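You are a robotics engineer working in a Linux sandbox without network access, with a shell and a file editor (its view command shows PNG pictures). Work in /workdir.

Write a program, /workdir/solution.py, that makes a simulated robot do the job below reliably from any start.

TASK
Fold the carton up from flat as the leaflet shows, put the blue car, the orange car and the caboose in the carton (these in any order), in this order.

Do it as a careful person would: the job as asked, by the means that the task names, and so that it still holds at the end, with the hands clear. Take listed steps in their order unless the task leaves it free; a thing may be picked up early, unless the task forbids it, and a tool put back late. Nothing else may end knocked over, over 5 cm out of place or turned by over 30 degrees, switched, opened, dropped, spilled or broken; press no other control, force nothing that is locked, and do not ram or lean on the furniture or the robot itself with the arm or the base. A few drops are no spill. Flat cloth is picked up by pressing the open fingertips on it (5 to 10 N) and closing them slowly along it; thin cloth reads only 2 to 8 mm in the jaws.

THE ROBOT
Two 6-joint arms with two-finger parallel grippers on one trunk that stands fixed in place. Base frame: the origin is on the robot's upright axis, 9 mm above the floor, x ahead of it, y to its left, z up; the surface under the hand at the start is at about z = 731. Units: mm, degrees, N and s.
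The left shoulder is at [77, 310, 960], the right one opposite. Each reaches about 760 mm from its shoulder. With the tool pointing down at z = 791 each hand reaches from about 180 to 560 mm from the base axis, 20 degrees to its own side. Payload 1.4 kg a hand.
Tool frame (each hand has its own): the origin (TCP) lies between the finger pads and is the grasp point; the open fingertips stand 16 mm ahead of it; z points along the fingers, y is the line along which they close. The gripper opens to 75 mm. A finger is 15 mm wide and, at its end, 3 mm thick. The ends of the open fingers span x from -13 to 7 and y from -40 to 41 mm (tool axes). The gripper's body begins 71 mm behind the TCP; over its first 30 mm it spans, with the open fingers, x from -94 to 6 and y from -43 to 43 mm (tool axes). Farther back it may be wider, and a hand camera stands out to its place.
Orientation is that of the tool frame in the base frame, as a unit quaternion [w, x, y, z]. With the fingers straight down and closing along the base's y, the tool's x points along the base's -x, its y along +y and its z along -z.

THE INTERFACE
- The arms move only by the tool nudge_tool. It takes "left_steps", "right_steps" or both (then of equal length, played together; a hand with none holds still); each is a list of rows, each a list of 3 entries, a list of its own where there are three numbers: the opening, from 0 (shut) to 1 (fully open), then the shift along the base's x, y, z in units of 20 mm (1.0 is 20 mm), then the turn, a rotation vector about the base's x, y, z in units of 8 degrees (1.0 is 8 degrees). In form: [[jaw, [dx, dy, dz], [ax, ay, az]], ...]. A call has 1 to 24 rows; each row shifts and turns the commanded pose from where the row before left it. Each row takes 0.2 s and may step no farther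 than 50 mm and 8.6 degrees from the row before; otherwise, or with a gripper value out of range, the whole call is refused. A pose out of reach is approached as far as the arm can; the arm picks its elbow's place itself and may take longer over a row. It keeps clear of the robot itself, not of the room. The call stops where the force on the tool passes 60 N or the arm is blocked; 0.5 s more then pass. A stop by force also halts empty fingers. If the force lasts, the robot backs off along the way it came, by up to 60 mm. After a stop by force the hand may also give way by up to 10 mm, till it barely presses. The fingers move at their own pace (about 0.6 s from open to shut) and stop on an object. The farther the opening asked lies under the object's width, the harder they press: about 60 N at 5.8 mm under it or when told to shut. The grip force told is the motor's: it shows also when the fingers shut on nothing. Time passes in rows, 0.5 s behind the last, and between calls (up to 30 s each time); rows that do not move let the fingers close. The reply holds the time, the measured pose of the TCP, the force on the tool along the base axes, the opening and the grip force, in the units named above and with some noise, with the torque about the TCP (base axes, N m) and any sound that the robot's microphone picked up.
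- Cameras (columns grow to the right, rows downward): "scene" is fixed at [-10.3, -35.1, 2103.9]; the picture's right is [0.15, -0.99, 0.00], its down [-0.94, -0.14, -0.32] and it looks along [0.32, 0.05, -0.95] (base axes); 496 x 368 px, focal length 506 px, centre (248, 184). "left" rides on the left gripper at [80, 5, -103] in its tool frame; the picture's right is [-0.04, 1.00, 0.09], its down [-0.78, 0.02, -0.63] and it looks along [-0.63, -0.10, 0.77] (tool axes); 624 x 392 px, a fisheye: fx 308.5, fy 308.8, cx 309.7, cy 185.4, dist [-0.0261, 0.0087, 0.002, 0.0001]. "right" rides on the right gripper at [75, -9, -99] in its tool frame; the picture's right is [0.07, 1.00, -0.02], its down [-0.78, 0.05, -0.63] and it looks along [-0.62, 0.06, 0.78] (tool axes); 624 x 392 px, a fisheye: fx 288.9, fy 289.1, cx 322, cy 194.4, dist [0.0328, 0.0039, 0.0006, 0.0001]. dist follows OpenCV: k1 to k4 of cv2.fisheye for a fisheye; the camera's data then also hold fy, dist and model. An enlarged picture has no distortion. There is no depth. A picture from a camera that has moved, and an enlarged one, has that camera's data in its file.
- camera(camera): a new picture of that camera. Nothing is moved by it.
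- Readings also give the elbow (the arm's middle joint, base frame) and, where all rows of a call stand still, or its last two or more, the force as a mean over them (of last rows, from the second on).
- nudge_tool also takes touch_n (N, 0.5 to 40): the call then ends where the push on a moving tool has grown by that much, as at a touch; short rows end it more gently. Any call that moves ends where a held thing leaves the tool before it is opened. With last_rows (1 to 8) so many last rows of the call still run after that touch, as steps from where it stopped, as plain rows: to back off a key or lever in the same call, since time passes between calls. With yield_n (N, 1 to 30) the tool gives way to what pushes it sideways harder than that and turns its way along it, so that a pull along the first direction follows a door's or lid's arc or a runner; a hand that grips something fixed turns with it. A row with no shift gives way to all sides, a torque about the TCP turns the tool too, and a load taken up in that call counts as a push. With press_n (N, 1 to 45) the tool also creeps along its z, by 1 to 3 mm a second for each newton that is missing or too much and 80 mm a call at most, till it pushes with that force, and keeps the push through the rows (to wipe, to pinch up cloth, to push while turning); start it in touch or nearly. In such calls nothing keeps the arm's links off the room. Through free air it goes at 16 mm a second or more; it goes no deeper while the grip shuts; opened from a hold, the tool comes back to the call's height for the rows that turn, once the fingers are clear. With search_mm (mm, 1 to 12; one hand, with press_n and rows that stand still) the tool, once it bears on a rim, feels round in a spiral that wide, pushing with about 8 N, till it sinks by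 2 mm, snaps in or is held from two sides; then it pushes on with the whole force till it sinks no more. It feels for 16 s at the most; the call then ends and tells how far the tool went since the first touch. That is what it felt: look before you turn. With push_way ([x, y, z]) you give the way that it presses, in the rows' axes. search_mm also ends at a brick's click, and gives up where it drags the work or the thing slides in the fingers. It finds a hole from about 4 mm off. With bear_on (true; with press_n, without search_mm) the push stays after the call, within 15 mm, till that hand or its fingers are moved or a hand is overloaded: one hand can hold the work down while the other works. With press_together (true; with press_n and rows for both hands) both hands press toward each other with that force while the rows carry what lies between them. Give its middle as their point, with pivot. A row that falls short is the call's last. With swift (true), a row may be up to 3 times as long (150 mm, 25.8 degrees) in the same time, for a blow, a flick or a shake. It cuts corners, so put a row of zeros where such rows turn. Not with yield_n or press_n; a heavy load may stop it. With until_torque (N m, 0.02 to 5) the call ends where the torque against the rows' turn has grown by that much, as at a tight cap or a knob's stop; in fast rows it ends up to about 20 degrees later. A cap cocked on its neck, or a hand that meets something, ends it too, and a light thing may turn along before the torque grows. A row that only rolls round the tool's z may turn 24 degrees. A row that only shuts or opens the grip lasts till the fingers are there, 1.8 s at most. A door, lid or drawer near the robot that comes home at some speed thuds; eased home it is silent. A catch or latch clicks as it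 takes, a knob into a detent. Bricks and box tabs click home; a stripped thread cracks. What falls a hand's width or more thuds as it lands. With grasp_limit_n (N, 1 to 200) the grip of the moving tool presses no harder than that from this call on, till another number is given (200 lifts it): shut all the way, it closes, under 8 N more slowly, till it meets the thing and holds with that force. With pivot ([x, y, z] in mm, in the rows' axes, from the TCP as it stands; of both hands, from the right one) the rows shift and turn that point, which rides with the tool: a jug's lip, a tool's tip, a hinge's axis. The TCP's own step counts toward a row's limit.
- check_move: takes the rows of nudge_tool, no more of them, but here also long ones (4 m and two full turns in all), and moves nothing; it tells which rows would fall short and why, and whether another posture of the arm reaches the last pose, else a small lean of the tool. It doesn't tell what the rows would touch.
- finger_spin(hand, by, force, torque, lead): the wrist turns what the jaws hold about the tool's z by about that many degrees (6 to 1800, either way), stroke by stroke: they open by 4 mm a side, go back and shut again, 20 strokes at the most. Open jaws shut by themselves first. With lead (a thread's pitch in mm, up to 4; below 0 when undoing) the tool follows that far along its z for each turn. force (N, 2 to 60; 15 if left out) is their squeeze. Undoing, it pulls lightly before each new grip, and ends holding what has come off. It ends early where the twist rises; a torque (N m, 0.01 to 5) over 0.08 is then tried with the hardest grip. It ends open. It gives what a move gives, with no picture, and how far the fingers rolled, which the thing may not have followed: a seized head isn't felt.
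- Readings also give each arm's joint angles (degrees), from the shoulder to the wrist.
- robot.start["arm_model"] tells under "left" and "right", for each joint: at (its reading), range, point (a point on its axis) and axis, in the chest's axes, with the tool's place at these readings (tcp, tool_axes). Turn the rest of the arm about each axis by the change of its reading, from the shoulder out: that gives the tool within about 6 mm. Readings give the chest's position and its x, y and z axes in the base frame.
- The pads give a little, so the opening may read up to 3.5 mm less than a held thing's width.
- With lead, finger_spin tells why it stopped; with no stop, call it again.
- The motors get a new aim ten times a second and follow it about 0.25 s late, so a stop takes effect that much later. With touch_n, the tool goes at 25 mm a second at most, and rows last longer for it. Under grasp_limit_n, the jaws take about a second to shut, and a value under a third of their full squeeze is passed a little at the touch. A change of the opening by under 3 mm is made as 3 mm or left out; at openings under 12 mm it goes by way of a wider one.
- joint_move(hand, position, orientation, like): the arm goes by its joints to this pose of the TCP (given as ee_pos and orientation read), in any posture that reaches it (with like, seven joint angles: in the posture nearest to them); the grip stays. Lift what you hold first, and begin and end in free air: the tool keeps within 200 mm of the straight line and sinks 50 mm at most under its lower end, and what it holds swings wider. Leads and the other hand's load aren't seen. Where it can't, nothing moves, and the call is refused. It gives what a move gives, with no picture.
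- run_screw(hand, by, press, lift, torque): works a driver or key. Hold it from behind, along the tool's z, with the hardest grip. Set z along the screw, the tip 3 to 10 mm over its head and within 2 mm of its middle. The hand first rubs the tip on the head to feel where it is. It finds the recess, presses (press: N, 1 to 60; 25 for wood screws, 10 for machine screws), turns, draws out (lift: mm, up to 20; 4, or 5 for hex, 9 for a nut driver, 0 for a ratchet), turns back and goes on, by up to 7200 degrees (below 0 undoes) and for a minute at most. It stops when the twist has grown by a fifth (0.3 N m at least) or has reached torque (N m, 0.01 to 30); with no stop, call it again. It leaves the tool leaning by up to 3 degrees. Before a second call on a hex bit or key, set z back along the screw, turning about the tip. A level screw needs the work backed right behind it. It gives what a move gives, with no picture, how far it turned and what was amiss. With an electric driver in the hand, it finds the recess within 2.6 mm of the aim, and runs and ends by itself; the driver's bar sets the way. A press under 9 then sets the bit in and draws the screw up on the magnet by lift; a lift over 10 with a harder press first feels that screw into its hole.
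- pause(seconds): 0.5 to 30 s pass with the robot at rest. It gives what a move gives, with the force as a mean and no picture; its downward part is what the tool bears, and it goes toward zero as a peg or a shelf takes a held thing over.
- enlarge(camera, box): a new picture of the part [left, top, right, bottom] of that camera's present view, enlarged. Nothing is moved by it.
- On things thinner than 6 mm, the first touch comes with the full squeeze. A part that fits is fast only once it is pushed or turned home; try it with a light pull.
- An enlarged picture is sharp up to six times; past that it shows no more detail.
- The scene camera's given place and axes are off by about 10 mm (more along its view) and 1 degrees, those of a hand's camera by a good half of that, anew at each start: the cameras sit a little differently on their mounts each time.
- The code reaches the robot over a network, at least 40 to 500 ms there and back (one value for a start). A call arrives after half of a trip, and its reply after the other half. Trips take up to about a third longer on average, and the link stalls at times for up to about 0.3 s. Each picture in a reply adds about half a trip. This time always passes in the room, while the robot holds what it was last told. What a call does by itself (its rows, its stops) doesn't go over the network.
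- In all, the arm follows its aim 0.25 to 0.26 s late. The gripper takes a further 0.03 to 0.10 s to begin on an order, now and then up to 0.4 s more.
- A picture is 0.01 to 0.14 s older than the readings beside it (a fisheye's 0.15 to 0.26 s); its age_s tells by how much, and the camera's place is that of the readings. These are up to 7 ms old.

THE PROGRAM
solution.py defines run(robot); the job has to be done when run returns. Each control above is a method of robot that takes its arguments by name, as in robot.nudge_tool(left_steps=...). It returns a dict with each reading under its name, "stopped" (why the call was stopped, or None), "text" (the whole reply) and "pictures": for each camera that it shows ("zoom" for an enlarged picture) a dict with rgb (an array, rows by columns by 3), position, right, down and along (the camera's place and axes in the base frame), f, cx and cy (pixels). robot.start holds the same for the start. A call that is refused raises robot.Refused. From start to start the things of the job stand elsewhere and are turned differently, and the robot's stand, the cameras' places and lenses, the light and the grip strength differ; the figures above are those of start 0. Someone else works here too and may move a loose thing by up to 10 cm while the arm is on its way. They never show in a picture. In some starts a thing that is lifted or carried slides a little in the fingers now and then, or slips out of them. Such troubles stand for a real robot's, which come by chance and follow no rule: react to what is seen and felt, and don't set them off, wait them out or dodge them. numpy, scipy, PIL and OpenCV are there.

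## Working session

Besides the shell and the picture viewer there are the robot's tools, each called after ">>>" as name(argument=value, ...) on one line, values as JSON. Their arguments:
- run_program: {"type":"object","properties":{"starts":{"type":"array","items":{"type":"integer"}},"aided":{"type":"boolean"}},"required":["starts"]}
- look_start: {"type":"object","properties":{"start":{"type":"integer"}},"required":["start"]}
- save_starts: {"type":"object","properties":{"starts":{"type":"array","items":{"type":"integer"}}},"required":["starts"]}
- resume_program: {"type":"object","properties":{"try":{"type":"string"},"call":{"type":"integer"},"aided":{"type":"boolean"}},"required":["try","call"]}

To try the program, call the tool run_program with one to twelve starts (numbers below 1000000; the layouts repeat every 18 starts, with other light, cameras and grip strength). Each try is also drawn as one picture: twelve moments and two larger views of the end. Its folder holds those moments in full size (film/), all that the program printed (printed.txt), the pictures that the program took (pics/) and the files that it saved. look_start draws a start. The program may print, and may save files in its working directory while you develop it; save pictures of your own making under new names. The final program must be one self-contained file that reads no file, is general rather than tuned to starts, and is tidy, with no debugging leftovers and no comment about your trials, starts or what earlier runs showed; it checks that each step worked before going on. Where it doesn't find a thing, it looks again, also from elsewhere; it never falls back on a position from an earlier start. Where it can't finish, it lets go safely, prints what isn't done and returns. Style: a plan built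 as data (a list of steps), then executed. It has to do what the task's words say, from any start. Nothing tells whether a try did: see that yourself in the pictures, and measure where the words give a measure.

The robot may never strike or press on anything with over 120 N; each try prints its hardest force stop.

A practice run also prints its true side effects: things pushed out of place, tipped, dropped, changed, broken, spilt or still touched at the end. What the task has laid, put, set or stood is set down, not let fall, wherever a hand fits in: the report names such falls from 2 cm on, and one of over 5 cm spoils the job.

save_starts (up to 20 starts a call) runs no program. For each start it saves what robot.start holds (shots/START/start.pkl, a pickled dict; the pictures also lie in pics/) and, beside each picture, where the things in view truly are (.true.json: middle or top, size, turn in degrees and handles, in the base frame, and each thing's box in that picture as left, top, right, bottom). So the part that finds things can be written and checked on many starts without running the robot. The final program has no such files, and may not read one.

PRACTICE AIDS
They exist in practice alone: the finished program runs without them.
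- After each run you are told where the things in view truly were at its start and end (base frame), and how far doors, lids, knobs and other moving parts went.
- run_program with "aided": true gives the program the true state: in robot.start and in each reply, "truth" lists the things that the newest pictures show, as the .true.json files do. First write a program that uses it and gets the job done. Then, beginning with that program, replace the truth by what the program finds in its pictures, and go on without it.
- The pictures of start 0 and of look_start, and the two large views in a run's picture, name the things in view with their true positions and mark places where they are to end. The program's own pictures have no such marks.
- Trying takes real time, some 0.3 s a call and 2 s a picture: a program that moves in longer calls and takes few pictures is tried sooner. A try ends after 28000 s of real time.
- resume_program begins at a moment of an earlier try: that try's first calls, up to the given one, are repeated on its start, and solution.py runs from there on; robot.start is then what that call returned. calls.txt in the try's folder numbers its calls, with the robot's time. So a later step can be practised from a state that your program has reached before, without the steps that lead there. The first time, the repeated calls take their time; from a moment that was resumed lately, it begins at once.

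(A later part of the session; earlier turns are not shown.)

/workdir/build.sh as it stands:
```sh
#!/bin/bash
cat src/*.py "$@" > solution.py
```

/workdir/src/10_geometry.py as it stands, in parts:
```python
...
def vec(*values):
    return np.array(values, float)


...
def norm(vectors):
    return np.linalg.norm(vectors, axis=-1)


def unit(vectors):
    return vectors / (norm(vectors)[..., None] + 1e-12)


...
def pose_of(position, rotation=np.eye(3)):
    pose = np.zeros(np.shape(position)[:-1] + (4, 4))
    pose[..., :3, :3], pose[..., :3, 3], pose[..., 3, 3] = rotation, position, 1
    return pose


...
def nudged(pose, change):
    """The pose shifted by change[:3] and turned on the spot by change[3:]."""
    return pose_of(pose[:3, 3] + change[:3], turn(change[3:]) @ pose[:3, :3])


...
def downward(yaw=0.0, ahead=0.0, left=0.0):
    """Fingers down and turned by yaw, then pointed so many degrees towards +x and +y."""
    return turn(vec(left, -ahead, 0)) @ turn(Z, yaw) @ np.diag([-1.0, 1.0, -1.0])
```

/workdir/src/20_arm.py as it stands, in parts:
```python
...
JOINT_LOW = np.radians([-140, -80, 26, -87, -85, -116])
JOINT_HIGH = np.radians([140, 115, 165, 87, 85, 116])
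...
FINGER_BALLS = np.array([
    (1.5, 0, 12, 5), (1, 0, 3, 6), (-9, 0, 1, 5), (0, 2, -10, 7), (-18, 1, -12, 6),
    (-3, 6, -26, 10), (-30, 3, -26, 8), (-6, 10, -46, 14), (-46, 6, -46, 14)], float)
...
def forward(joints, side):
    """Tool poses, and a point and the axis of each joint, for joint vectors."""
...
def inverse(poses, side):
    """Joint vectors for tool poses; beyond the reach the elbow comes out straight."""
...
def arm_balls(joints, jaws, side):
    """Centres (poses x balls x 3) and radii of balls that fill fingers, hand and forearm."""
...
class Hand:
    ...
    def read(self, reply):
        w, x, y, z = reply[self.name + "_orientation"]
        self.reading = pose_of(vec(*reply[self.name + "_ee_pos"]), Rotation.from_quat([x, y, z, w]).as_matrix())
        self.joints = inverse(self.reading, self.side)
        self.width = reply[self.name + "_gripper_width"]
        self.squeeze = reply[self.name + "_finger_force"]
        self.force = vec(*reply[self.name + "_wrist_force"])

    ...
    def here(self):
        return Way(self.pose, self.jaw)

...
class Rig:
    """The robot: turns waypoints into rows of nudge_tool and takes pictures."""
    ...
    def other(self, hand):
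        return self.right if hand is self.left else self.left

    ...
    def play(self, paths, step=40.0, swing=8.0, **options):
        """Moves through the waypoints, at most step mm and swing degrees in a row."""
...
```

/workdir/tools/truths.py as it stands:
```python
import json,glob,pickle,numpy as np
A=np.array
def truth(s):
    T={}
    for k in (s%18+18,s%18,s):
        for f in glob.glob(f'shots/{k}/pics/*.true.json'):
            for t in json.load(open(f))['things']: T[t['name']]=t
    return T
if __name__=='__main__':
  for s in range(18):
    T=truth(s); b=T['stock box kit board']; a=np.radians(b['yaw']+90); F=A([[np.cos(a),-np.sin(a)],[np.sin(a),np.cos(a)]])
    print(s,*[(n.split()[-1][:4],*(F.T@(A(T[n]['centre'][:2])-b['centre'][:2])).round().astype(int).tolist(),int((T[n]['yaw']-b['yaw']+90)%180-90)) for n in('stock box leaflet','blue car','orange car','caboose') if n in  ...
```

```bash
cd /workdir && cat src/70_folding.py dev/dbg.py dev/t1.py tools/env.py; head -c 5000 runs/025_start16/printed.txt; ls runs/025_start16
```

```text
# ---------------------------------------------------------------- folding

HOLD_FORCE = 30.0


def pad(rotation, jaw, inner):
    """The lowest point of the pad that lies towards (inner = 1) or away from (-1) the frame's +x."""
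    return TIP + vec(-5.5 * np.tanh(8 * rotation[2, 0]), inner * np.sign(rotation[0, 1]) * jaw / 2, 0)


def across_crease(yaw, lean, tilt=0.0):
    """Jaws closing along the frame's x, leaning along the crease, the hand tilted inwards over it."""
    return turn(Y, tilt) @ turn(X, lean) @ downward(yaw)


def ray(angle):
    """Along a panel that has been folded this far, in the frame that faces it."""
    return vec(-cos(angle), 0, sin(angle))


class Folder:
    """Bends the carton's creases."""

    def __init__(self, rig, space, mover):
        self.rig, self.space, self.mover = rig, space, mover

    def lift_edge(self, panel, grip=8, angle=30, bear=8):
        """One fingertip pins the card while the other squeezes the panel's edge; tilting the hand prises it up."""
        rig, space = self.rig, self.space
        frame = space.carton @ facing(panel)
        edge, width = (WALL_EDGE, 90) if panel.x else (SIDE_EDGE, 66)
        options = []
        for hand, y, yaw, lean in product(rig.hands, np.linspace(-width, width, 7), (90, -90), range(-40, 41, 10)):
            rotation = across_crease(yaw, lean, -2.3)
            pin = pad(rotation, FULL_JAW, 1)
            landed = way(frame, vec(-edge - 4, y, 0), rotation, FULL_JAW, pad(rotation, FULL_JAW, -1))
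            tilted = way(frame, within(frame, carry(landed.pose, pin)), turn(Y, angle) @ rotation, 65, pin, -22 * Z)
            rim = BOARD_HALF[0] - abs(within(space.board, carry(frame, vec(-edge, y, 0)))[0])
            cost = abs(lean) / 2 + abs(y) / 15 + 4 * max(0, 13 - abs(rim))
            options.append(Option(cost, hand, [shifted(landed, 12 * Z), pushing(landed, TIP, -20 * Z), tilted]))
        choice = best(space.rank(options, space.standing([panel])), "no room at the edge")
        hand, (hover, landed, _) = choice.hand, choice.ways
        self.mover.travel(hand, hover, choice.ways)
        rig.move(hand, landed, step=3)
        DBG('land', hand, frame, -1)
        rotation = frame[:3, :3].T @ hand.pose[:3, :3]
        pinned = pushing(shifted(hand.here, 2 * frame[:3, 0]), pad(rotation, 75, 1), -20 * Z)
        pinned = pushing(pinned, pad(rotation, 75, -1), -bear * Z)
        rig.move(hand, pinned, *[pinned._replace(jaw=55)] * 3, grasp_limit_n=grip)
        DBG('close', hand, frame, -1)
        rotation = frame[:3, :3].T @ hand.pose[:3, :3]
        pin, hook = pad(rotation, hand.width + 3, 1), pad(rotation, hand.width, -1)
        pivot = within(frame, carry(hand.pose, pin))
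        rig.move(hand, *[pushing(way(frame, pivot, turn(Y, tilt) @ rotation, 55, pin, -20 * Z), hook, 3 * Z)
                         for tilt in np.linspace(0, angle, 6)[1:]])
        DBG('tilt', hand, frame, -1)
        held = hand.width > 60
        free = shifted(hand.here, 4 * Z)._replace(jaw=FULL_JAW)
        rig.move(hand, free, free, shifted(free, 30 * Z), grasp_limit_n=200)
        DBG('rel', hand, frame, -1)
        return held

    def holds(self, hand, card):
        """Ways for a hand to press the floor down, clear of the given card points."""
        options = []
        for x, y, yaw, ahead, left in product(
                (-40, -15, 15, 40), (-25, 0, 25, 50, 75), (-60, -30, 0, 30, 60), (-10, 0, 12, 24, 36), (0, 12, 24, 36)):
            rotation = downward(yaw, ahead, -hand.side * left)
            pressed = way(self.space.carton, vec(x, hand.side * y, CARD), rotation, 0, force=-HOLD_FORCE * Z)
            options.append(Option(np.hypot(ahead, left) / 2 + np.hypot(x, y) / 10 + abs(yaw) / 30, hand, [pressed]))
        return self.space.rank(options, card, enough=10)

    def with_hold(self, options, moving, **pace):
        """Plays the best of the options while the other hand pins the floor and pushes against it."""
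        rig, space = self.rig, self.space
        card = np.vstack([space.standing()] + [carry(space.carton, points) for points in moving])
        holds = {hand: self.holds(rig.other(hand), card) for hand in {option.hand for option in options}}
        pairs = []
        for work in options[:40]:
            balls = swept(work.hand, work.ways[::2])
            for hold in holds[work.hand]:
                if pairs and work.cost + hold.cost > best(pairs, "").cost:
                    break
                gap = gap_between(balls, swept(hold.hand, hold.ways))
                if gap > 0:
                    pairs.append(Option(work.cost + hold.cost + max(0, 10 - gap), None, None, (work, hold)))
        work, hold = best(pairs, "no room for both hands").choice
        print('  work', work.hand.name, work.choice, '%.0f' % work.cost, 'hold', within(space.carton, carry(hold.ways[0].pose, TIP)), '%.0f' % hold.cost)
        self.mover.travel(hold.hand, shifted(hold.ways[0], 10 * Z), hold.ways)
        rig.move(hold.hand, pushing(shifted(hold.ways[0], 0), TIP, -15 * Z), step=4)
        pinned = pushing(hold.hand.here, TIP, -HOLD_FORCE * Z)
        rig.move(work.hand, *self.mover.route(work.hand, work.ways[0]))
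        rig.settle(work.hand, work.ways[0])
        rig.move(hold.hand, pinned)
        pinned = pushing(hold.hand.here, TIP, -HOLD_FORCE * Z)
        DBG('hold', hold.hand, space.carton, 0)
        against = [pushing(pinned, TIP, -0.7 * w.wrench[:3] * (1, 1, 0)) for w in work.ways]
        for a, b in SPLIT(len(against)):
            rig.play({work.hand: work.ways[a:b], hold.hand: against[a:b]}, **pace)
            DBG('w%d' % b, work.hand, space.carton, 0, work.ways[b - 1])
        rig.move(hold.hand, shifted(pinned, 4 * Z), shifted(pinned, 20 * Z))

    def raise_wall(self, wall, farthest=150):
        """A pad takes the lifted edge and sweeps the wall far past upright, since it springs back."""
        space = self.space
        frame, start = space.carton @ facing(wall), space.folds[wall]
        angles = np.linspace(start, farthest, 13)
        options = []
        for hand, y, yaw, lean, tilt in product(
                self.rig.hands, (-90, -60, 0, 60, 90), (90, -90), range(-40, 41, 10), (-20, -10, 0)):
            rotation, crease = across_crease(yaw, lean, tilt), vec(-WALL_HINGE, y, CARD / 2)

            def reach(angle, jaw, force=np.zeros(3), gap=0.0):
                depth = np.interp(angle, (40, 80), (min(17, WALL_HEIGHT * sin(start) - 3), 17))
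                point = crease + WALL_HEIGHT * ray(angle) - depth * ray(max(angle, 90 + tilt)) - gap * X
                return way(frame, point - CARD / 2 * sin(angle) * X, rotation, jaw, pad(rotation, jaw, -1), force)

            ways = [shifted(reach(start, FULL_JAW, gap=7), 15 * Z), reach(start, FULL_JAW, gap=7)]
            for angle in angles:
                bend = crease_torque(angle, start, 2 * EAR_HINGE) / (WALL_HEIGHT if angle < 90 + tilt else 44)
                force = bend * ray(angle + 90) - np.interp(angle, (35, 70), (6, 1)) * ray(angle)
                ways.append(reach(angle, np.interp(angle, (30, 90), (FULL_JAW, 34)), force))
            ways += [reach(angle, 34) for angle in (125, 95, 65)]
            ways.append(shifted(ways[-1], 35 * Z))
            options.append(Option(abs(lean) / 2 + (tilt + 20) / 3 + abs(y) / 30, hand, ways, (y, yaw, lean, tilt)))
        flaps = [wall] + [ear for ear in EARS if ear.x == wall.x]
        moving = [rim_points(flaps, {**space.folds, wall: angle}) for angle in angles[-5:]]
        self.with_hold(space.rank(options, space.standing(flaps)), moving, step=8)
        space.folds[wall] = sprung_back(farthest - 8)

    def tuck_ear(self, ear, farthest=140):
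        """The shut fingers sweep an ear in and on, so that it springs back to nearly square."""
        space = self.space
        start, touch = space.folds[ear], vec(ear.x * 118, ear.y * 153, CARD / 2)
        angles = np.r_[start - 22, np.linspace(start, farthest, 10), 110, 80, 50]
        plates = [space.carton @ panel_pose(ear, {**space.folds, ear: angle}) for angle in angles]
        pushes = [0] + [crease_torque(angle, start, 56) / 46 + 0.5 for angle in angles[1:-3]] + [0] * 3
        ridges = np.vstack([along(tip, root, 2) for tip, root in FINGER_RIDGES])
        ridges = np.vstack([ridges, ridges * (1, -1, 1)]) - TIP
        options = []
        for hand, yaw, ahead, left in product(self.rig.hands, range(-120, 121, 30), (-20, -10, 0, 12, 24, 36), (-24, -12, 0, 12, 24)):
            rotation = space.carton[:3, :3] @ downward(yaw, ahead, left)
            ways, overhang = [], []
            for plate, push in zip(plates, pushes):
                local = plate[:3, :3].T @ rotation
                finger = ridges @ local.T
                lead = finger[finger[:, 0] * ear.x < 20, 2].max()
                ways.append(way(plate, touch - (lead + CARD / 2) * Z, local, 0, force=push * Z))
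                overhang.append(lead)
            ways = [shifted(ways[0], 35 * Z), *ways, shifted(ways[-1], 35 * Z)]
            options.append(Option(np.hypot(ahead, left) / 4 + max(overhang) / 2 + overhang[-4], hand, ways, (yaw, ahead, left)))
        moving = [rim_points([ear], {**space.folds, ear: angle}) for angle in (90, 115, farthest + 5)]
        self.with_hold(space.rank(options, space.standing([ear]), enough=8), moving, step=10)
        space.folds[ear] = sprung_back(farthest)

    def side_way(self, frame, y, rotation, upright, roll, jaw, inner, reach=47.0, effort=1.0):
        """A fingertip on the side flap, with the outer wall so far up and the inner wall so far rolled."""
        top = vec(-SIDE_HINGE, y, CARD / 2) + WALL_HEIGHT * ray(upright)
        heading, steepest = upright + roll, np.degrees(np.arctan2(-rotation[2, 2], rotation[0, 2]))
        edge = top + 6.6 * ray(upright + roll / 2) + 58.4 * ray(heading) - CARD / 2 * ray(heading + 90)
        point = edge - (65 - reach) * ray(max(heading, steepest))
        push = np.interp(heading, (0, 40, 90, 160), (0.5, 1.5, 2.2, 3.2)) * effort
        force = push * ray(np.interp(heading, (0, 90, 160, 225, 270), (90, 180, 230, 285, 360)))
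        force -= np.interp(heading, (40, 80), (3, 0)) * effort * ray(upright + roll / 2)
        at = pad(rotation, jaw + np.interp(heading, (90, 180), (10, 0)) * (inner > 0), inner)
        return way(frame, point, rotation, jaw, at, force)

    def raise_side(self, outer):
        """A pad takes the lifted side flap and pushes it in until the outer wall stands."""
        space, inner = self.space, Panel("inner", 0, outer.y)
        frame, start = space.carton @ facing(outer), vec(space.folds[outer], space.folds[inner])
        shapes = np.linspace(start, (92, 60), 11)
        height = WALL_HEIGHT * sin(start[0]) + 62 * sin(start.sum())
        options = []
        for hand, y, yaw, lean, tilt in product(
                self.rig.hands, (-60, -30, 0, 30, 60), (90, -90), range(-40, 41, 10), (-20, -10, 0)):
            rotation = across_crease(yaw, lean, tilt)
            ways = [self.side_way(frame, y, rotation, *shape, np.interp(shape.sum(), (40, 100), (FULL_JAW, 40)), -1,
                                  np.interp(shape.sum(), (40, 90), (65 - min(20, height - 2), 45))) for shape in shapes]
            outside = shifted(ways[0], -7 * frame[:3, 0])
            back = [self.side_way(frame, y, rotation, *shape, 50, -1, effort=0) for shape in ((75, 45), (55, 25), (40, 15))]
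            ways = [shifted(outside, 15 * Z), outside, *ways, *back, shifted(back[-1], 45 * Z)]
            options.append(Option(abs(lean) / 2 + (tilt + 20) / 2 + abs(y) / 20, hand, ways, (y, yaw, lean, tilt)))
        moving = [rim_points([outer, inner], {**space.folds, outer: 95, inner: roll}) for roll in (40, 75)]
        self.with_hold(space.rank(options, space.standing([outer, inner])), moving, step=10)
        space.folds[outer], space.folds[inner] = sprung_back(90), 2 * sprung_back(30)

    def roll_side(self, inner):
        """One finger rolls the inner wall over and down while the other backs the outer wall; the jaws click it home."""
        space, outer = self.space, Panel("outer", 0, inner.y)
        frame, start = space.carton @ facing(outer), vec(space.folds[outer], space.folds[inner])
        options = []
        for hand, y, yaw, lean, tilt in product(self.rig.hands, (-25, 0, 25), (90, -90), range(-40, 41, 10), (-15, 0)):
            rotation, upright = across_crease(yaw, lean, tilt), across_crease(yaw, lean)
            ways = [self.side_way(frame, y, rotation, *shape, 20, 1) for shape in np.linspace(start, (90, 60), 6)]
            outside = shifted(ways[0], -22 * frame[:3, 0])
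            for roll in range(75, 181, 15):
                jaw = np.interp(roll, (75, 105, 135, 180), (60, FULL_JAW, 52, 12))
                rotation = across_crease(yaw, lean, np.interp(roll, (120, 170), (tilt, 0)))
                ways.append(self.side_way(frame, y, rotation, 90, roll, jaw, 1, effort=roll < 140))
            home = shifted(ways[-1], 0)
            squeeze = [home._replace(jaw=5)] * 4 + [home._replace(jaw=30)] * 2
            ways = [shifted(outside, 20 * Z), outside, *ways, *squeeze, shifted(squeeze[-1], 60 * Z)]
            options.append(Option(abs(lean) / 2 + (tilt + 15) / 3 + abs(y) / 5, hand, ways, (y, yaw, lean, tilt)))
        flaps = [outer, inner] + [ear for ear in EARS if ear.y == inner.y]
        moving = [rim_points([outer, inner], {**space.folds, outer: 95, inner: roll}) for roll in range(40, 160, 20)]
        self.with_hold(space.rank(options, space.standing(flaps), enough=8), moving, step=8)
        space.folds.update({panel: 90 for panel in flaps + WALLS})
        space.folds[inner] = 180


import pickle
np.set_printoptions(suppress=True,precision=1,linewidth=200)
class Spy:
    def __init__(s,r): s.r=r; s.start=r.start; s.Refused=r.Refused; s.T={}; s.n=0; s.note(r.start); s.seen=set(); s.pics=[]
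    def note(s,r):
        for t in r.get('truth',[]): s.T[t['name']]=t
    def __getattr__(s,k):
        def f(**kw):
            r=getattr(s.r,k)(**kw); s.note(r); s.n+=1
            if k=='nudge_tool':
                for l in r['text'].split('\n'):
                    if not l.startswith(('time_s','stops so far','left_','right_','chest','left joints allow','right joints allow','hardest')): print('  !',s.n,l[:170])
            return r
        return f
G={}
def tpose(t,top=0): return level_pose(*t['centre'][:2],t['foot_top_z'][top],t['yaw']+90)
def tfolds():
    T=G['spy'].T; g=lambda n:T.get('carton '+n,{}).get('now',0); S={1:'left ',-1:'right '}; F={-1:'front ',1:'back '}
    f={p:g(F[p.x]+'wall') for p in WALLS}; f.update({p:g(S[p.y]+F[p.x]+'ear') for p in EARS}); f.update({p:g(S[p.y]+'outer wall') for p in OUTERS})
    f.update({p:g(S[p.y]+'wall top')+g(S[p.y]+'inner wall') for p in INNERS}); return f
def DBG(tag,hand,frame,inner,goal=None):
    T=G['spy'].T; R=frame[:3,:3].T@hand.pose[:3,:3]; c=T.get('carton')
    p=within(frame,carry(hand.pose,pad(R,hand.width,inner)))
    if goal is not None: p=frame[:3,:3].T@(hand.pose[:3,3]-goal.pose[:3,3])
    now={''.join(w[0] for w in n.split()[1:]):round(t['now']) for n,t in sorted(T.items()) if n.startswith('carton') and 'now' in t}
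    if c: now['c']=(*map(int,c['centre']),int(c['yaw']))
    ang=' '.join('%s=%s'%(k,v) for k,v in now.items() if v!=G.get('now',{}).get(k,0)); G['now']=now
    print(G['spy'].n,tag,hand.name[0],p,'w%.0f g%.0f'%(hand.width,hand.squeeze),'F',(frame[:3,:3].T@hand.force).round().astype(int),ang)
def SPLIT(n): return [(a,min(n,a+G.get('split',99))) for a in range(0,n,G.get('split',99))]
def zoom(rig,P,mm=150):
    v=G['scene']; u=v.project(P); h=mm*v.focal[0]/norm(P-v.pose[:3,3])
    rig.robot.enlarge(camera='scene',box=[max(0,u[0]-h*1.35),max(0,u[1]-h),min(496,u[0]+h*1.35),min(368,u[1]+h)])
def tcars(space):
    T=G['spy'].T; d=G['shift']
    for n in('blue car','orange car','caboose'):
        if n in T: space.cars[n]=Car(level_pose(*(vec(*T[n]['centre'])+d),T[n]['yaw']),vec(*T[n]['size']))
def save(rig,space,eyes):
    pickle.dump(dict(n=G['spy'].n,T=G['spy'].T,hands=[(h.errors,h.command,h.jaw) for h in rig.hands],carton=space.carton,board=space.board,folds={tuple(k):v for k,v in space.folds.items()},shift=G['shift']),open('state_%d.pkl'%G['spy'].n,'wb'))
def boot(robot,state=None):
    G['spy']=spy=Spy(robot); rig=Rig(spy); space=Space(TABLE_MIDDLE,TABLE_MIDDLE); mover=Mover(rig,space); eyes=Eyes(rig,space,mover); G['scene']=rig.scene_view()
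    if state:
        s=pickle.loads(state); spy.T={**s['T'],**spy.T}; spy.n+=s['n']; space.carton,space.board,G['shift']=s['carton'],s['board'],s['shift']; space.folds={Panel(*k):v for k,v in s['folds'].items()}
        for h,v in zip(rig.hands,s['hands']): h.errors,h.command,h.jaw=v
    else:
        eyes.survey(); d=change_between(tpose(spy.T['carton']),space.carton); G['shift']=d[:3]
        print('carton',d,'board',change_between(tpose(spy.T['stock box kit board'],1),space.board)-d)
    tcars(space); save(rig,space,eyes)
    return rig,space,mover,eyes,Folder(rig,space,mover)
def run(robot):
    rig,space,mover,eyes,f=boot(robot); G['split']=4
    def done(): save(rig,space,eyes); space.folds=tfolds()
    for w in WALLS:
        for k in range(3):
            f.lift_edge(w); done()
            if space.folds[w]>7: break
        f.raise_wall(w); done()
    for e in EARS: f.tuck_ear(e); done()
import glob,pickle,sys,json,time
sys.path.insert(0,'tools')
for _f in sorted(glob.glob('src/*.py')): exec(compile(open(_f).read(),_f,'exec'))
np.set_printoptions(suppress=True,precision=1,linewidth=170)
from truths import truth
def tpose(t,top=0): return level_pose(*t['centre'][:2],t['foot_top_z'][top],t['yaw']+90)
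class Fake:
    def __init__(s,st): s.start=st
    def camera(s,camera): return s.start
def start(s): return pickle.load(open(f'shots/{s}/start.pkl','rb'))
carton [ 6.2 -8.2 -1.1  0.   0.  -0.8] board [-4.   6.2  0.   0.   0.  -0.5]
44 land l [-147.7   -2.5   -0.7] w75 g0 F [ 2 -4 17] c=(350, 21, 755, -81)
45 close l [-146.2   -1.8   -1.6] w71 g6 F [ 0 -1 24] c=(349, 21, 755, -81)
46 tilt l [-133.6   -1.7   32.4] w67 g5 F [-3  3 16] fw=34
47 rel l [-136.8   -2.3   64.2] w75 g0 F [ 0 -1 -3] fw=11
  work right (-90, 90, 0, 0) 14 hold [40. 50.  3.] 6
57 hold l [43.1 51.7 -2.2] w0 g41 F [ 1  0 26] 
58 w4 r [ 1.4 -1.1 -1.9] w75 g0 F [-5  1 -4] fw=19
59 w8 r [-5.4 -5.9  0.3] w49 g2 F [-8 -3 -1] fw=56 c=(351, 20, 755, -79)
60 w12 r [-6.4 -6.3  1.3] w34 g2 F [-9 -3  5] fw=98
61 w16 r [-2.8 -4.8 -0.5] w34 g0 F [3 3 0] fw=117 lfe=-1 rfe=-1
62 w19 r [ 2.7 -0.3 -3.5] w34 g0 F [ 1 -1 -3] fw=69
69 land r [-143.    59.    -4.2] w75 g0 F [ 9  2 14] c=(352, 20, 756, -79)
70 close r [-142.    58.8   -6.4] w55 g0 F [ 4  3 22] 
71 tilt r [-133.8   57.    22.1] w55 g0 F [ 3  0 24] c=(352, 20, 755, -79)
72 rel r [-148.5   55.1   61.5] w75 g0 F [-1  0 -3] c=(351, 20, 755, -79)
77 land r [-142.5   58.1   -6.2] w74 g0 F [ 8  3 12] fw=68 c=(351, 20, 756, -79)
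78 close r [-140.3   58.8   -9.2] w71 g10 F [-4 -3 23] c=(351, 20, 755, -79)
79 tilt r [-130.8   57.8   28.7] w68 g5 F [ 0  0 22] bw=35
80 rel r [-138.2   55.5   65.9] w75 g0 F [ 0  0 -3] bw=12
  work right (90, 90, 0, -10) 6 hold [-15.  75.   3.] 10
90 hold l [-16.1  82.9  -2.1] w0 g41 F [-2  1 26] 
91 w4 r [ 1.8  0.8 -2.1] w75 g0 F [14  2 -1] bw=18
92 w8 r [13.8 -0.9 -1.7] w48 g3 F [14  0 -2] bw=50 c=(349, 19, 755, -80)
93 w12 r [ 1.7  0.1 -0.1] w34 g2 F [9 1 4] bw=106 c=(349, 19, 755, -81)
94 w16 r [11.4  0.9  3.1] w34 g1 F [-1  0  2] bw=103 lbe=-1 rbe=-1
95 w19 r [ 4.7  0.2 -1.3] w34 g0 F [ 1  1 -2] bw=69
  work left (-90, -10, -12) 22 hold [ 15. -50.   3.] 5
106 hold r [ 13.4 -57.2  -3.2] w0 g41 F [ 1  2 26] 
107 w4 l [-0.3 -3.3  0.4] w0 g41 F [-3 -1 -1] fw=74 lfe=6
108 w8 l [-1.9 -1.9  1.2] w0 g41 F [-5  3  1] fw=86 lfe=49
  ! 109 left hand out of reach, approached as far as the arm can: row 8 (row 8: the arm would meet the other arm; short by 8.0 mm and 0.0 degrees)
Traceback (most recent call last):
  File "solution.py", line 1089, in run
    for e in EARS: f.tuck_ear(e); done()
                   ~~~~~~~~~~^^^
  File "solution.py", line 974, in tuck_ear
    self.with_hold(space.rank(options, space.standing([ear]), enough=8), moving, step=10)
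    ~~~~~~~~~~~~~~^^^^^^^^^^^^^^^^^^^^^^^^^^^^^^^^^^^^^^^^^^^^^^^^^^^^^^^^^^^^^^^^^^^^^^^
  File "solution.py", line 920, in with_hold
    rig.play({work.hand: work.ways[a:b], hold.hand: against[a:b]}, **pace)
    ~~~~~~~~^^^^^^^^^^^^^^^^^^^^^^^^^^^^^^^^^^^^^^^^^^^^^^^^^^^^^^^^^^^^^^
  File "solution.py", line 296, in play
    raise Trouble(reply["stopped"] or "a pose was out of reach")
<run_path>.Trouble: a pose was out of reach
calls.txt
film
film.png
pics
printed.txt
solution.py
state_38.pkl
state_47.pkl
state_63.pkl
state_72.pkl
state_80.pkl
state_96.pkl
```

View /workdir/runs/025_start16/film.png

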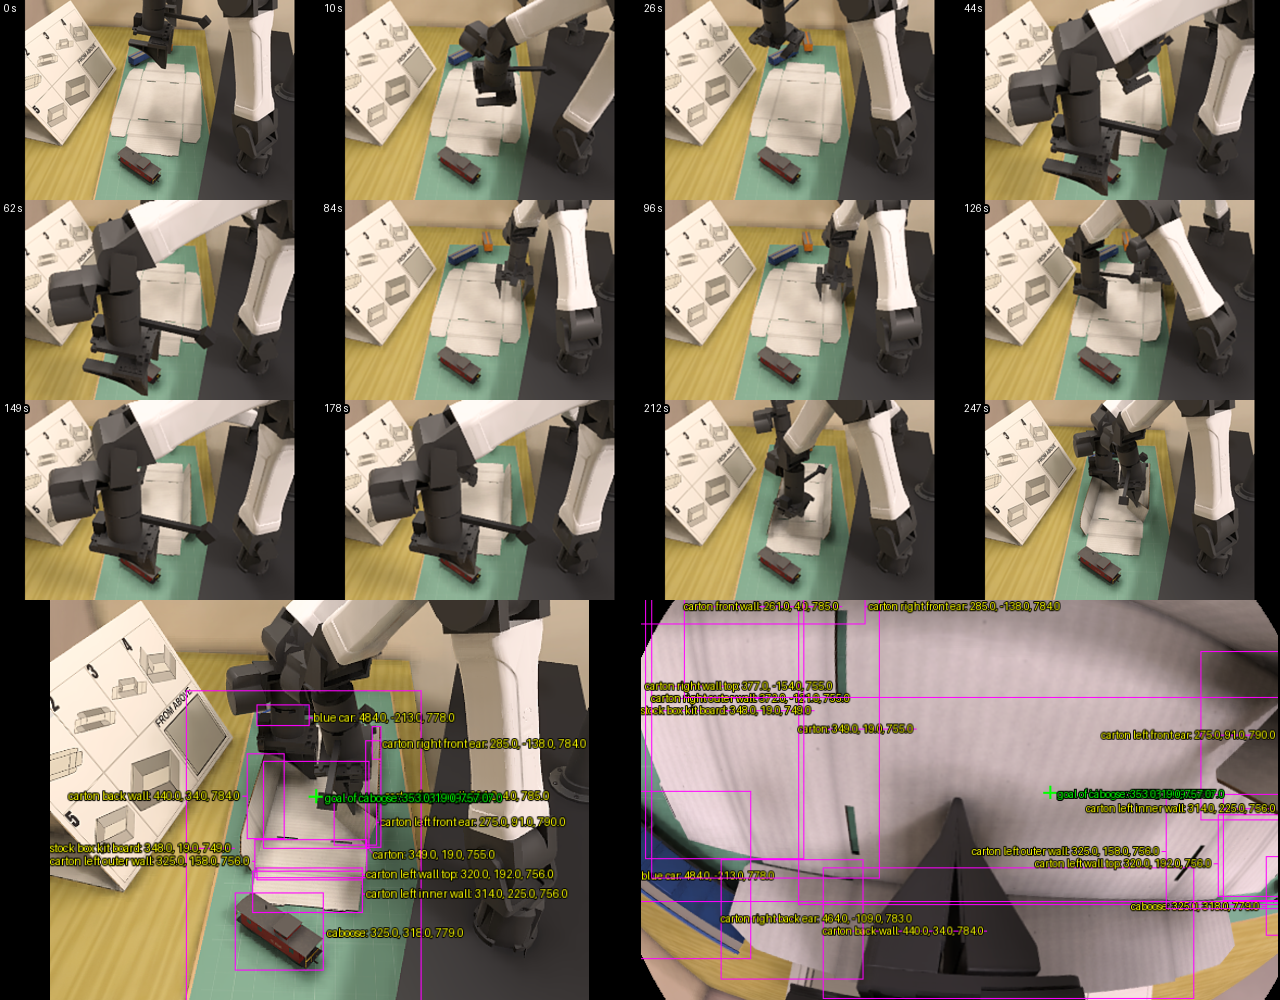

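```bash
cd /workdir && cat tmp/d.py; tail -20 runs/025_start16/calls.txt | cut -c1-200; ls runs/025_start16/film runs/025_start16/pics; cat dev/e12.py
```

```text
import sys,re; sys.path.insert(0,'tools')
from calfit import *
m,data=pickle.load(open('runs/024_start0/chk.pkl','rb'))
arms={h:Arm(m[h],A([0,0,960.])) for h in m if h in('left','right')}
def balls(h,p,R,w,q=None):
    a=arms[h]; q,e=a.ik(p,R,a.q0 if q is None else q); _,_,P,X=a.fk(q)
    B=[]
    for s in(1,-1): B+=[(1,s*(w+2),10,6),(-7,s*(w+4),-12,13),(-12,s*(w+8),-42,19),(-48,s*(w+8),-52,19),(-18,s*22,-80,26),(-70,s*22,-80,26)]
    B+=[(-45,0,-115,35),(-45,0,-165,35),(80,0,-103,15),(45,0,-103,8)]
    B=A(B,float); B[:,:3]=B[:,:3]@R.T+p
    c=p+R@[-45,0,-165]; d=P[4]-c; d/=np.linalg.norm(d)
    E=[(*(c+d*60),35),(*P[3],35)]+[(*(P[3]+(P[2]-P[3])*t),33) for t in(.2,.4,.6,.8,1)]
    return np.vstack([B,E]),e
rows=[];aa=[]
for kind,h,p,p1,R,pk,t in data:
    mm=re.search(r"row (\d): the arm would meet (the robot's body|the other arm); short by ([\d.]+) mm and 0.0",t)
    if not mm or t.count('short by')>1 or int(mm[1])!=(2 if kind=='body' else 3): continue
    pb=p1+(p-p1)/np.linalg.norm(p-p1)*float(mm[3]); B,e=balls(h,pb,R,37.5)
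    if e>1: continue
    if kind=='body' and 'body' in mm[2]: rows.append(B)
    if kind=='arm' and 'other' in mm[2]:
        C,_=balls('left' if h=='right' else 'right',*pk,0); d=np.linalg.norm(B[:,None,:3]-C[None,:,:3],axis=2)-B[:,None,3]-C[None,:,3]; aa.append((d.min(),*np.unravel_index(d.argmin(),d.shape)))
aa=A(aa); print(len(aa),np.percentile(aa[:,0],[0,5,25,50,75,95,100]))
for i in range(23):
    k=(aa[:,1]==i)|(aa[:,2]==i)
    if k.any(): print(i,k.sum(),np.percentile(aa[k,0],[0,50,90,100]))
B=A(rows); print(len(B))
def box(B,v):
    d=np.stack([B[...,0]-v[0],abs(B[...,1])-v[1],np.maximum(v[2]-B[...,2],B[...,2]-v[3])],-1); return np.linalg.norm(np.maximum(d,0),axis=-1)+np.minimum(d.max(-1),0)-B[...,3]
def f(v): return np.minimum(box(B[:,:18],v[:4]),box(B[:,:18],v[4:8]))
v=least_squares(lambda v:f(v).min(1),[130,380,830,900,130,170,830,1050],loss='cauchy',f_scale=5).x; print(v); r=f(v); print(np.percentile(r.min(1),[0,5,25,50,75,95,100]))
for i in range(18):
    k=r.argmin(1)==i
    if k.any(): print(i,k.sum(),np.percentile(r.min(1)[k],[0,50,90,100]))
pts=B[np.arange(len(B)),r.argmin(1)]
im=np.full((400,1100,3),255,np.uint8)
for p,e in zip(pts,r.min(1)): cv2.putText(im,'%d'%(p[0]-p[3]),(int(abs(p[1])*2),int(1130-p[2])),0,.35,(0,0,255) if e>15 else (0,0,0))
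cv2.imwrite('tmp/m.png',im)
90 202.3 s nudge_tool
91 204.9 s nudge_tool
92 206.7 s nudge_tool
93 208.9 s nudge_tool
94 212.0 s nudge_tool
95 215.2 s nudge_tool
96 216.4 s nudge_tool
97 221.3 s nudge_tool
98 226.2 s nudge_tool
99 227.5 s nudge_tool
100 228.7 s nudge_tool
101 230.5 s nudge_tool
102 234.6 s nudge_tool
103 236.0 s nudge_tool
104 237.2 s nudge_tool
105 238.4 s nudge_tool
106 239.4 s nudge_tool
107 242.2 s nudge_tool
108 244.7 s nudge_tool
109 247.1 s nudge_tool
runs/025_start16/film:
00_0s.png
01_10s.png
02_26s.png
03_44s.png
04_62s.png
05_84s.png
06_96s.png
07_126s.png
08_149s.png
09_178s.png
10_212s.png
11_247s.png

runs/025_start16/pics:
000_left.json
000_left.png
000_right.json
000_right.png
000_scene.json
000_scene.png
001_left.json
001_left.png
002_right.json
002_right.png
003_scene.json
003_scene.png
004_scene.json
004_scene.png
007_left.json
007_left.png
012_left.json
012_left.png
017_left.json
017_left.png
021_left.json
021_left.png
026_left.json
026_left.png
032_right.json
032_right.png
036_right.json
036_right.png
040_right.json
040_right.png
044_right.json
044_right.png
049_right.json
049_right.png
def run(robot):
    b=Bot(robot); rng=np.random.default_rng(2); data=[]
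    arms={h:Arm(robot.start['arm_model'][h],A([0,0,960.])) for h in('left','right')}
    def rows(h,poses,jaw):
        p=A(robot.start[h+'_ee_pos']); R=q2R(robot.start[h+'_orientation']); out=[]
        for p1,R1 in poses:
            out.append([jaw,((p1-p)/20).tolist(),(np.degrees(Rot.from_matrix(R1@R.T).as_rotvec())/8).tolist()]); p,R=p1,R1
        return out
    def ok(h,p,R):
        a=arms[h]; q,e=a.ik(p,R,a.q0); return e<.1 and (q>a.rng[:,0]+.05).all() and (q<a.rng[:,1]-.05).all() and q[2]>.3
    def rR(s): return rot(X,rng.uniform(-35,35))@rot(Y,rng.uniform(-35,35))@rot(Z,rng.uniform(-120,120))@tool(-Z,-X)
    D=tool(-Z,-X)
    while len(data)<250:
        h,g,s=(('left','right',1),('right','left',-1))[rng.integers(2)]
        R=rR(s); p=A([400,s*rng.uniform(-150,450),rng.uniform(760,900)]); p1=p-[330,0,0]
        if not ok(h,p,R): continue
        pk=(A([260,-s*480,1000.]),D)
        r=robot.check_move(**{h+'_steps':rows(h,[(p,R),(p1,R)],1.),g+'_steps':rows(g,[pk,pk],1.)})
        data.append(('body',h,p,p1,R,pk,r['text']))
    while len(data)<600:
        h,g,s=(('left','right',1),('right','left',-1))[rng.integers(2)]
        R=rR(s); pk=(A([rng.uniform(300,480),rng.uniform(-80,80),765]),rR(s)); p=pk[0]+[rng.uniform(-140,140),s*380,rng.uniform(0,80)]; p1=p-[0,s*450,0]
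        if not ok(h,p,R) or not ok(g,*pk): continue
        r=robot.check_move(**{h+'_steps':rows(h,[(p,R),(p,R),(p1,R)],1.),g+'_steps':rows(g,[(A([300,-s*350,950.]),D),pk,pk],0.)})
        data.append(('arm',h,p,p1,R,pk,r['text']))
    for d in data[:4]+data[-4:]: print(d[-1])
    pickle.dump((robot.start['arm_model'],data),open('chk.pkl','wb'))
```

```bash
cd /workdir && cat > tmp/d2.py <<'E'
exec(open('tools/env.py').read())
import re
m,data=pickle.load(open('runs/024_start0/chk.pkl','rb'))
S={'left':1,'right':-1}
aa=[]
for kind,h,p,p1,R,pk,t in data:
    mm=re.search(r"row (\d): the arm would meet (the robot's body|the other arm); short by ([\d.]+) mm and 0.0",t)
    if not mm or t.count('short by')>1 or int(mm[1])!=(2 if kind=='body' else 3): continue
    pb=p1+(p-p1)/np.linalg.norm(p-p1)*float(mm[3])
    if kind=='arm' and 'other' in mm[2]:
        a=pose_of(pb,R); qa=inverse(a,S[h]); b=pose_of(*pk); qb=inverse(b,-S[h])
        if norm(forward(qa,S[h])[0][:3,3]-pb)>1: continue
        A,r=arm_balls(qa[None],[75],S[h]); B,_=arm_balls(qb[None],[0],-S[h])
        d=cdist(A[0],B[0])-r[:,None]-r
        aa.append((d.min(),*np.unravel_index(d.argmin(),d.shape)))
aa=np.array(aa); print(len(aa),np.percentile(aa[:,0],[0,5,25,50,75,95,100]))
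for i in range(len(r)):
    k=(aa[:,1]==i)|(aa[:,2]==i)
    if k.any(): print(i,k.sum(),np.percentile(aa[k,0],[0,50,90,100]))
print(aa[np.argsort(-aa[:,0])][:15])
print(data[-1][-1]); print(data[-2][-1])
E
python3 tmp/d2.py
```

```text
246 [-34.7 -26.1 -10.5   2.8  15.1  27.2  40.9]
0 3 [-15.8 -10.7  -1.    1.4]
1 1 [-8.1 -8.1 -8.1 -8.1]
4 1 [-3.4 -3.4 -3.4 -3.4]
5 2 [-11.9   6.3  20.9  24.6]
6 1 [-10.3 -10.3 -10.3 -10.3]
7 5 [-29.4  -7.5  -5.6  -4.9]
8 9 [-24.9 -15.9  19.5  22.3]
10 1 [18.8 18.8 18.8 18.8]
12 1 [-14.6 -14.6 -14.6 -14.6]
13 1 [-2.6 -2.6 -2.6 -2.6]
14 2 [-23.5 -20.  -17.3 -16.6]
15 3 [-8.   0.6 30.9 38.5]
16 10 [-30.3   0.9  23.6  26.6]
17 8 [-28.3 -13.3  -7.1  -4.4]
18 11 [-34.7  -9.6  15.3  16.9]
19 22 [-24.7  -3.4   9.8  15.4]
20 42 [-29.4  -3.8  23.8  38.5]
21 40 [-34.7  -6.   27.3  40.9]
22 15 [-33.9 -16.5  -1.1  27.3]
23 16 [-18.4  13.5  18.   20.5]
24 79 [-33.9  -5.3   8.9  27.5]
25 6 [-15.2   2.6   9.9  10.1]
26 132 [-26.5  12.7  24.5  40.9]
27 20 [-22.5  11.8  20.6  28. ]
28 2 [-5.7  2.7  9.3 11. ]
29 4 [-18.2   5.9   9.9  10.6]
30 3 [-22.5   1.8  12.4  15.1]
31 1 [13.3 13.3 13.3 13.3]
32 1 [12.6 12.6 12.6 12.6]
[[40.9 21.  26. ]
 [38.5 15.  20. ]
 [34.6 20.  26. ]
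 [30.6 26.  26. ]
 [28.3 21.  26. ]
 [28.2 26.  20. ]
 [28.1 21.  26. ]
 [28.  26.  27. ]
 [27.5 21.  24. ]
 [27.3 26.  22. ]
 [27.3 20.  26. ]
 [27.2 21.  26. ]
 [27.2 26.  26. ]
 [27.1 21.  26. ]
 [26.6 16.  26. ]]
left hand would fall short: row 3 (row 3: the arm would meet the other arm; short by 303.0 mm and 0.0 degrees; no clear posture reaches the last pose from here; it does with the tool turned by [-14.0, -3.0, -5.0] degrees about the base axes)
right hand would fall short: row 3 (row 3: the arm would meet the other arm; short by 43.0 mm and 0.0 degrees; another posture of the arm reaches the last pose)
```

View /workdir/runs/025_start16/film/11_247s.png

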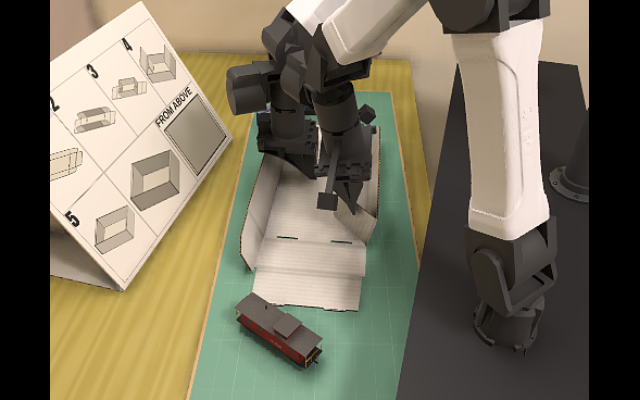

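```bash
cd /workdir && cat > tmp/d3.py <<'E'
exec(open('tools/env.py').read())
import re
m,data=pickle.load(open('runs/024_start0/chk.pkl','rb'))
S={'left':1,'right':-1}
Q=[];sh=[]
for kind,h,p,p1,R,pk,t in data:
    mm=re.search(r"row (\d): the arm would meet (the robot's body|the other arm); short by ([\d.]+) mm and 0.0",t)
    if not mm or t.count('short by')>1 or int(mm[1])!=(2 if kind=='body' else 3): continue
    pb=p1+(p-p1)/np.linalg.norm(p-p1)*float(mm[3])
    if kind=='arm' and 'other' in mm[2]:
        a=pose_of(pb,R); qa=inverse(a,S[h]); b=pose_of(*pk); qb=inverse(b,-S[h])
        if norm(forward(qa,S[h])[0][:3,3]-pb)>1: continue
        Q.append((forward(qa,S[h]),forward(qb,-S[h]))); sh.append(float(mm[3]))
print(sorted(sh)[::6])
def stack(k): return [np.array([q[k][i] for q in Q]) for i in range(3)]
A,B=stack(0),stack(1)
def balls(F,v,w):
    poses,points,axes=F
    L=[(x,s*(y+w/2),z,r+v[0]) for s in(1,-1) for x,y,z,r in FINGER_BALLS]
    L+=[(x,s*v[3],v[4],v[5]) for x in v[1:3] for s in(1,-1)]
    L+=[(-44,0,-115,v[6]),(-44,0,-165,v[7]),(v[8],0,v[9],v[10]),(40,0,-103,v[11])]
    L=np.array(L); c=L[:,:3]@poses[:,:3,:3].transpose(0,2,1)+poses[:,None,:3,3]
    link=unit(points[:,4]-points[:,3])
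    arm=[points[:,4]-v[12]*axes[:,4]+v[13]*link,points[:,4]-v[15]*axes[:,4]+v[16]*link]+[points[:,3]+t*(points[:,2]-points[:,3]) for t in np.linspace(0,1,6)]
    return np.concatenate([c,np.stack(arm,1)],1),np.r_[L[:,3],v[14],v[17],v[18],[v[19]]*5]
v0=vec(0,-16,-72,22,-78,24,34,38,80,-103,22,8,42,0,42,75,0,36,42,42)
for wb in(0,75):
  def f(v):
    (a,ra),(b,rb)=balls(A,v,75),balls(B,v,wb)
    return (norm(a[:,:,None]-b[:,None])-ra[:,None]-rb).reshape(len(a),-1).min(1)
  r=least_squares(lambda v:np.r_[f(v),(v-v0)/4],v0,loss='soft_l1',f_scale=4)
  print(wb,r.cost,r.x,np.percentile(f(r.x),[0,5,25,50,75,95,100]))
E
python3 tmp/d3.py
```

```text
[11.0, 50.0, 60.0, 71.0, 83.0, 90.0, 97.0, 103.0, 110.0, 114.0, 124.0, 133.0, 139.0, 147.0, 154.0, 164.0, 168.0, 179.0, 184.0, 192.0, 198.0, 203.0, 208.0, 214.0, 218.0, 221.0, 225.0, 231.0, 238.0, 247.0, 250.0, 258.0, 266.0, 270.0, 278.0, 283.0, 288.0, 294.0, 315.0, 330.0, 373.0]
0 2864.5631953528455 [  -3.3   21.9  -89.4   66.2  -60.6    8.5    7.7   31.1   87.3 -126.2   13.9    7.5   41.8   -3.6   33.2   70.9   -8.7   35.8   48.1   23.7] [-14.8  -9.5  -4.3   0.1   3.5   9.5  32.8]
75 2808.00230207372 [  -3.1   43.5  -92.4   68.4  -58.1    6.5    4.7   30.2   87.8 -125.8   14.8    7.6   36.3    7.8   27.8   71.9   -8.9   35.1   47.6   25.1] [-14.6  -9.2  -4.    0.3   3.7   9.7  31.9]
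```

```bash
cd /workdir && cat > dev/t2.py <<'E'
def run(robot):
    import pickle,re,time
    rig=Rig(robot); rng=np.random.default_rng(3); data=[]
    def rows(h,poses,jaw):
        P=[h.command]+poses
        return [[jaw,(c[:3]/20).tolist(),(c[3:]/8).tolist()] for c in map(change_between,P,P[1:])]
    def ok(h,p):
        q=inverse(p,h.side); return (q>JOINT_LOW).all() and (q<JOINT_HIGH).all()
    rR=lambda: downward(rng.uniform(-120,120),*rng.uniform(-35,35,2))
    t=time.time()
    for jl,jr in((75,0),(0,0),(0,75)):
        rig.play({rig.left:[rig.left.here._replace(jaw=jl)]*5,rig.right:[rig.right.here._replace(jaw=jr)]*5})
        n=len(data)
        while len(data)<n+600:
            h=rig.hands[rng.integers(2)]; g=rig.other(h); s=h.side
            R=rR(); pk=pose_of(vec(rng.uniform(300,480),rng.uniform(-80,80),765),rR()); p=pose_of(pk[:3,3]+[rng.uniform(-140,140),s*330,rng.uniform(0,80)],R); p1=nudged(p,vec(0,-s*400,0,0,0,0))
            if not ok(h,p) or not ok(g,pk): continue
            r=robot.check_move(**{h.name+'_steps':rows(h,[p,p,p1],h.jaw/75),g.name+'_steps':rows(g,[pose_of(vec(300,-s*350,950.),downward()),pk,pk],g.jaw/75)})
            data.append((s,p,p1,pk,h.jaw,g.jaw,r['text']))
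            if len(data)<8: print({k:v for k,v in r.items()})
    print(robot.check_move(left_steps=[[1,[0,0,0],[0,0,0]]]),time.time()-t)
    pickle.dump(data,open('chk.pkl','wb'))
E
./build.sh dev/t2.py
```

```text
(no output)
```

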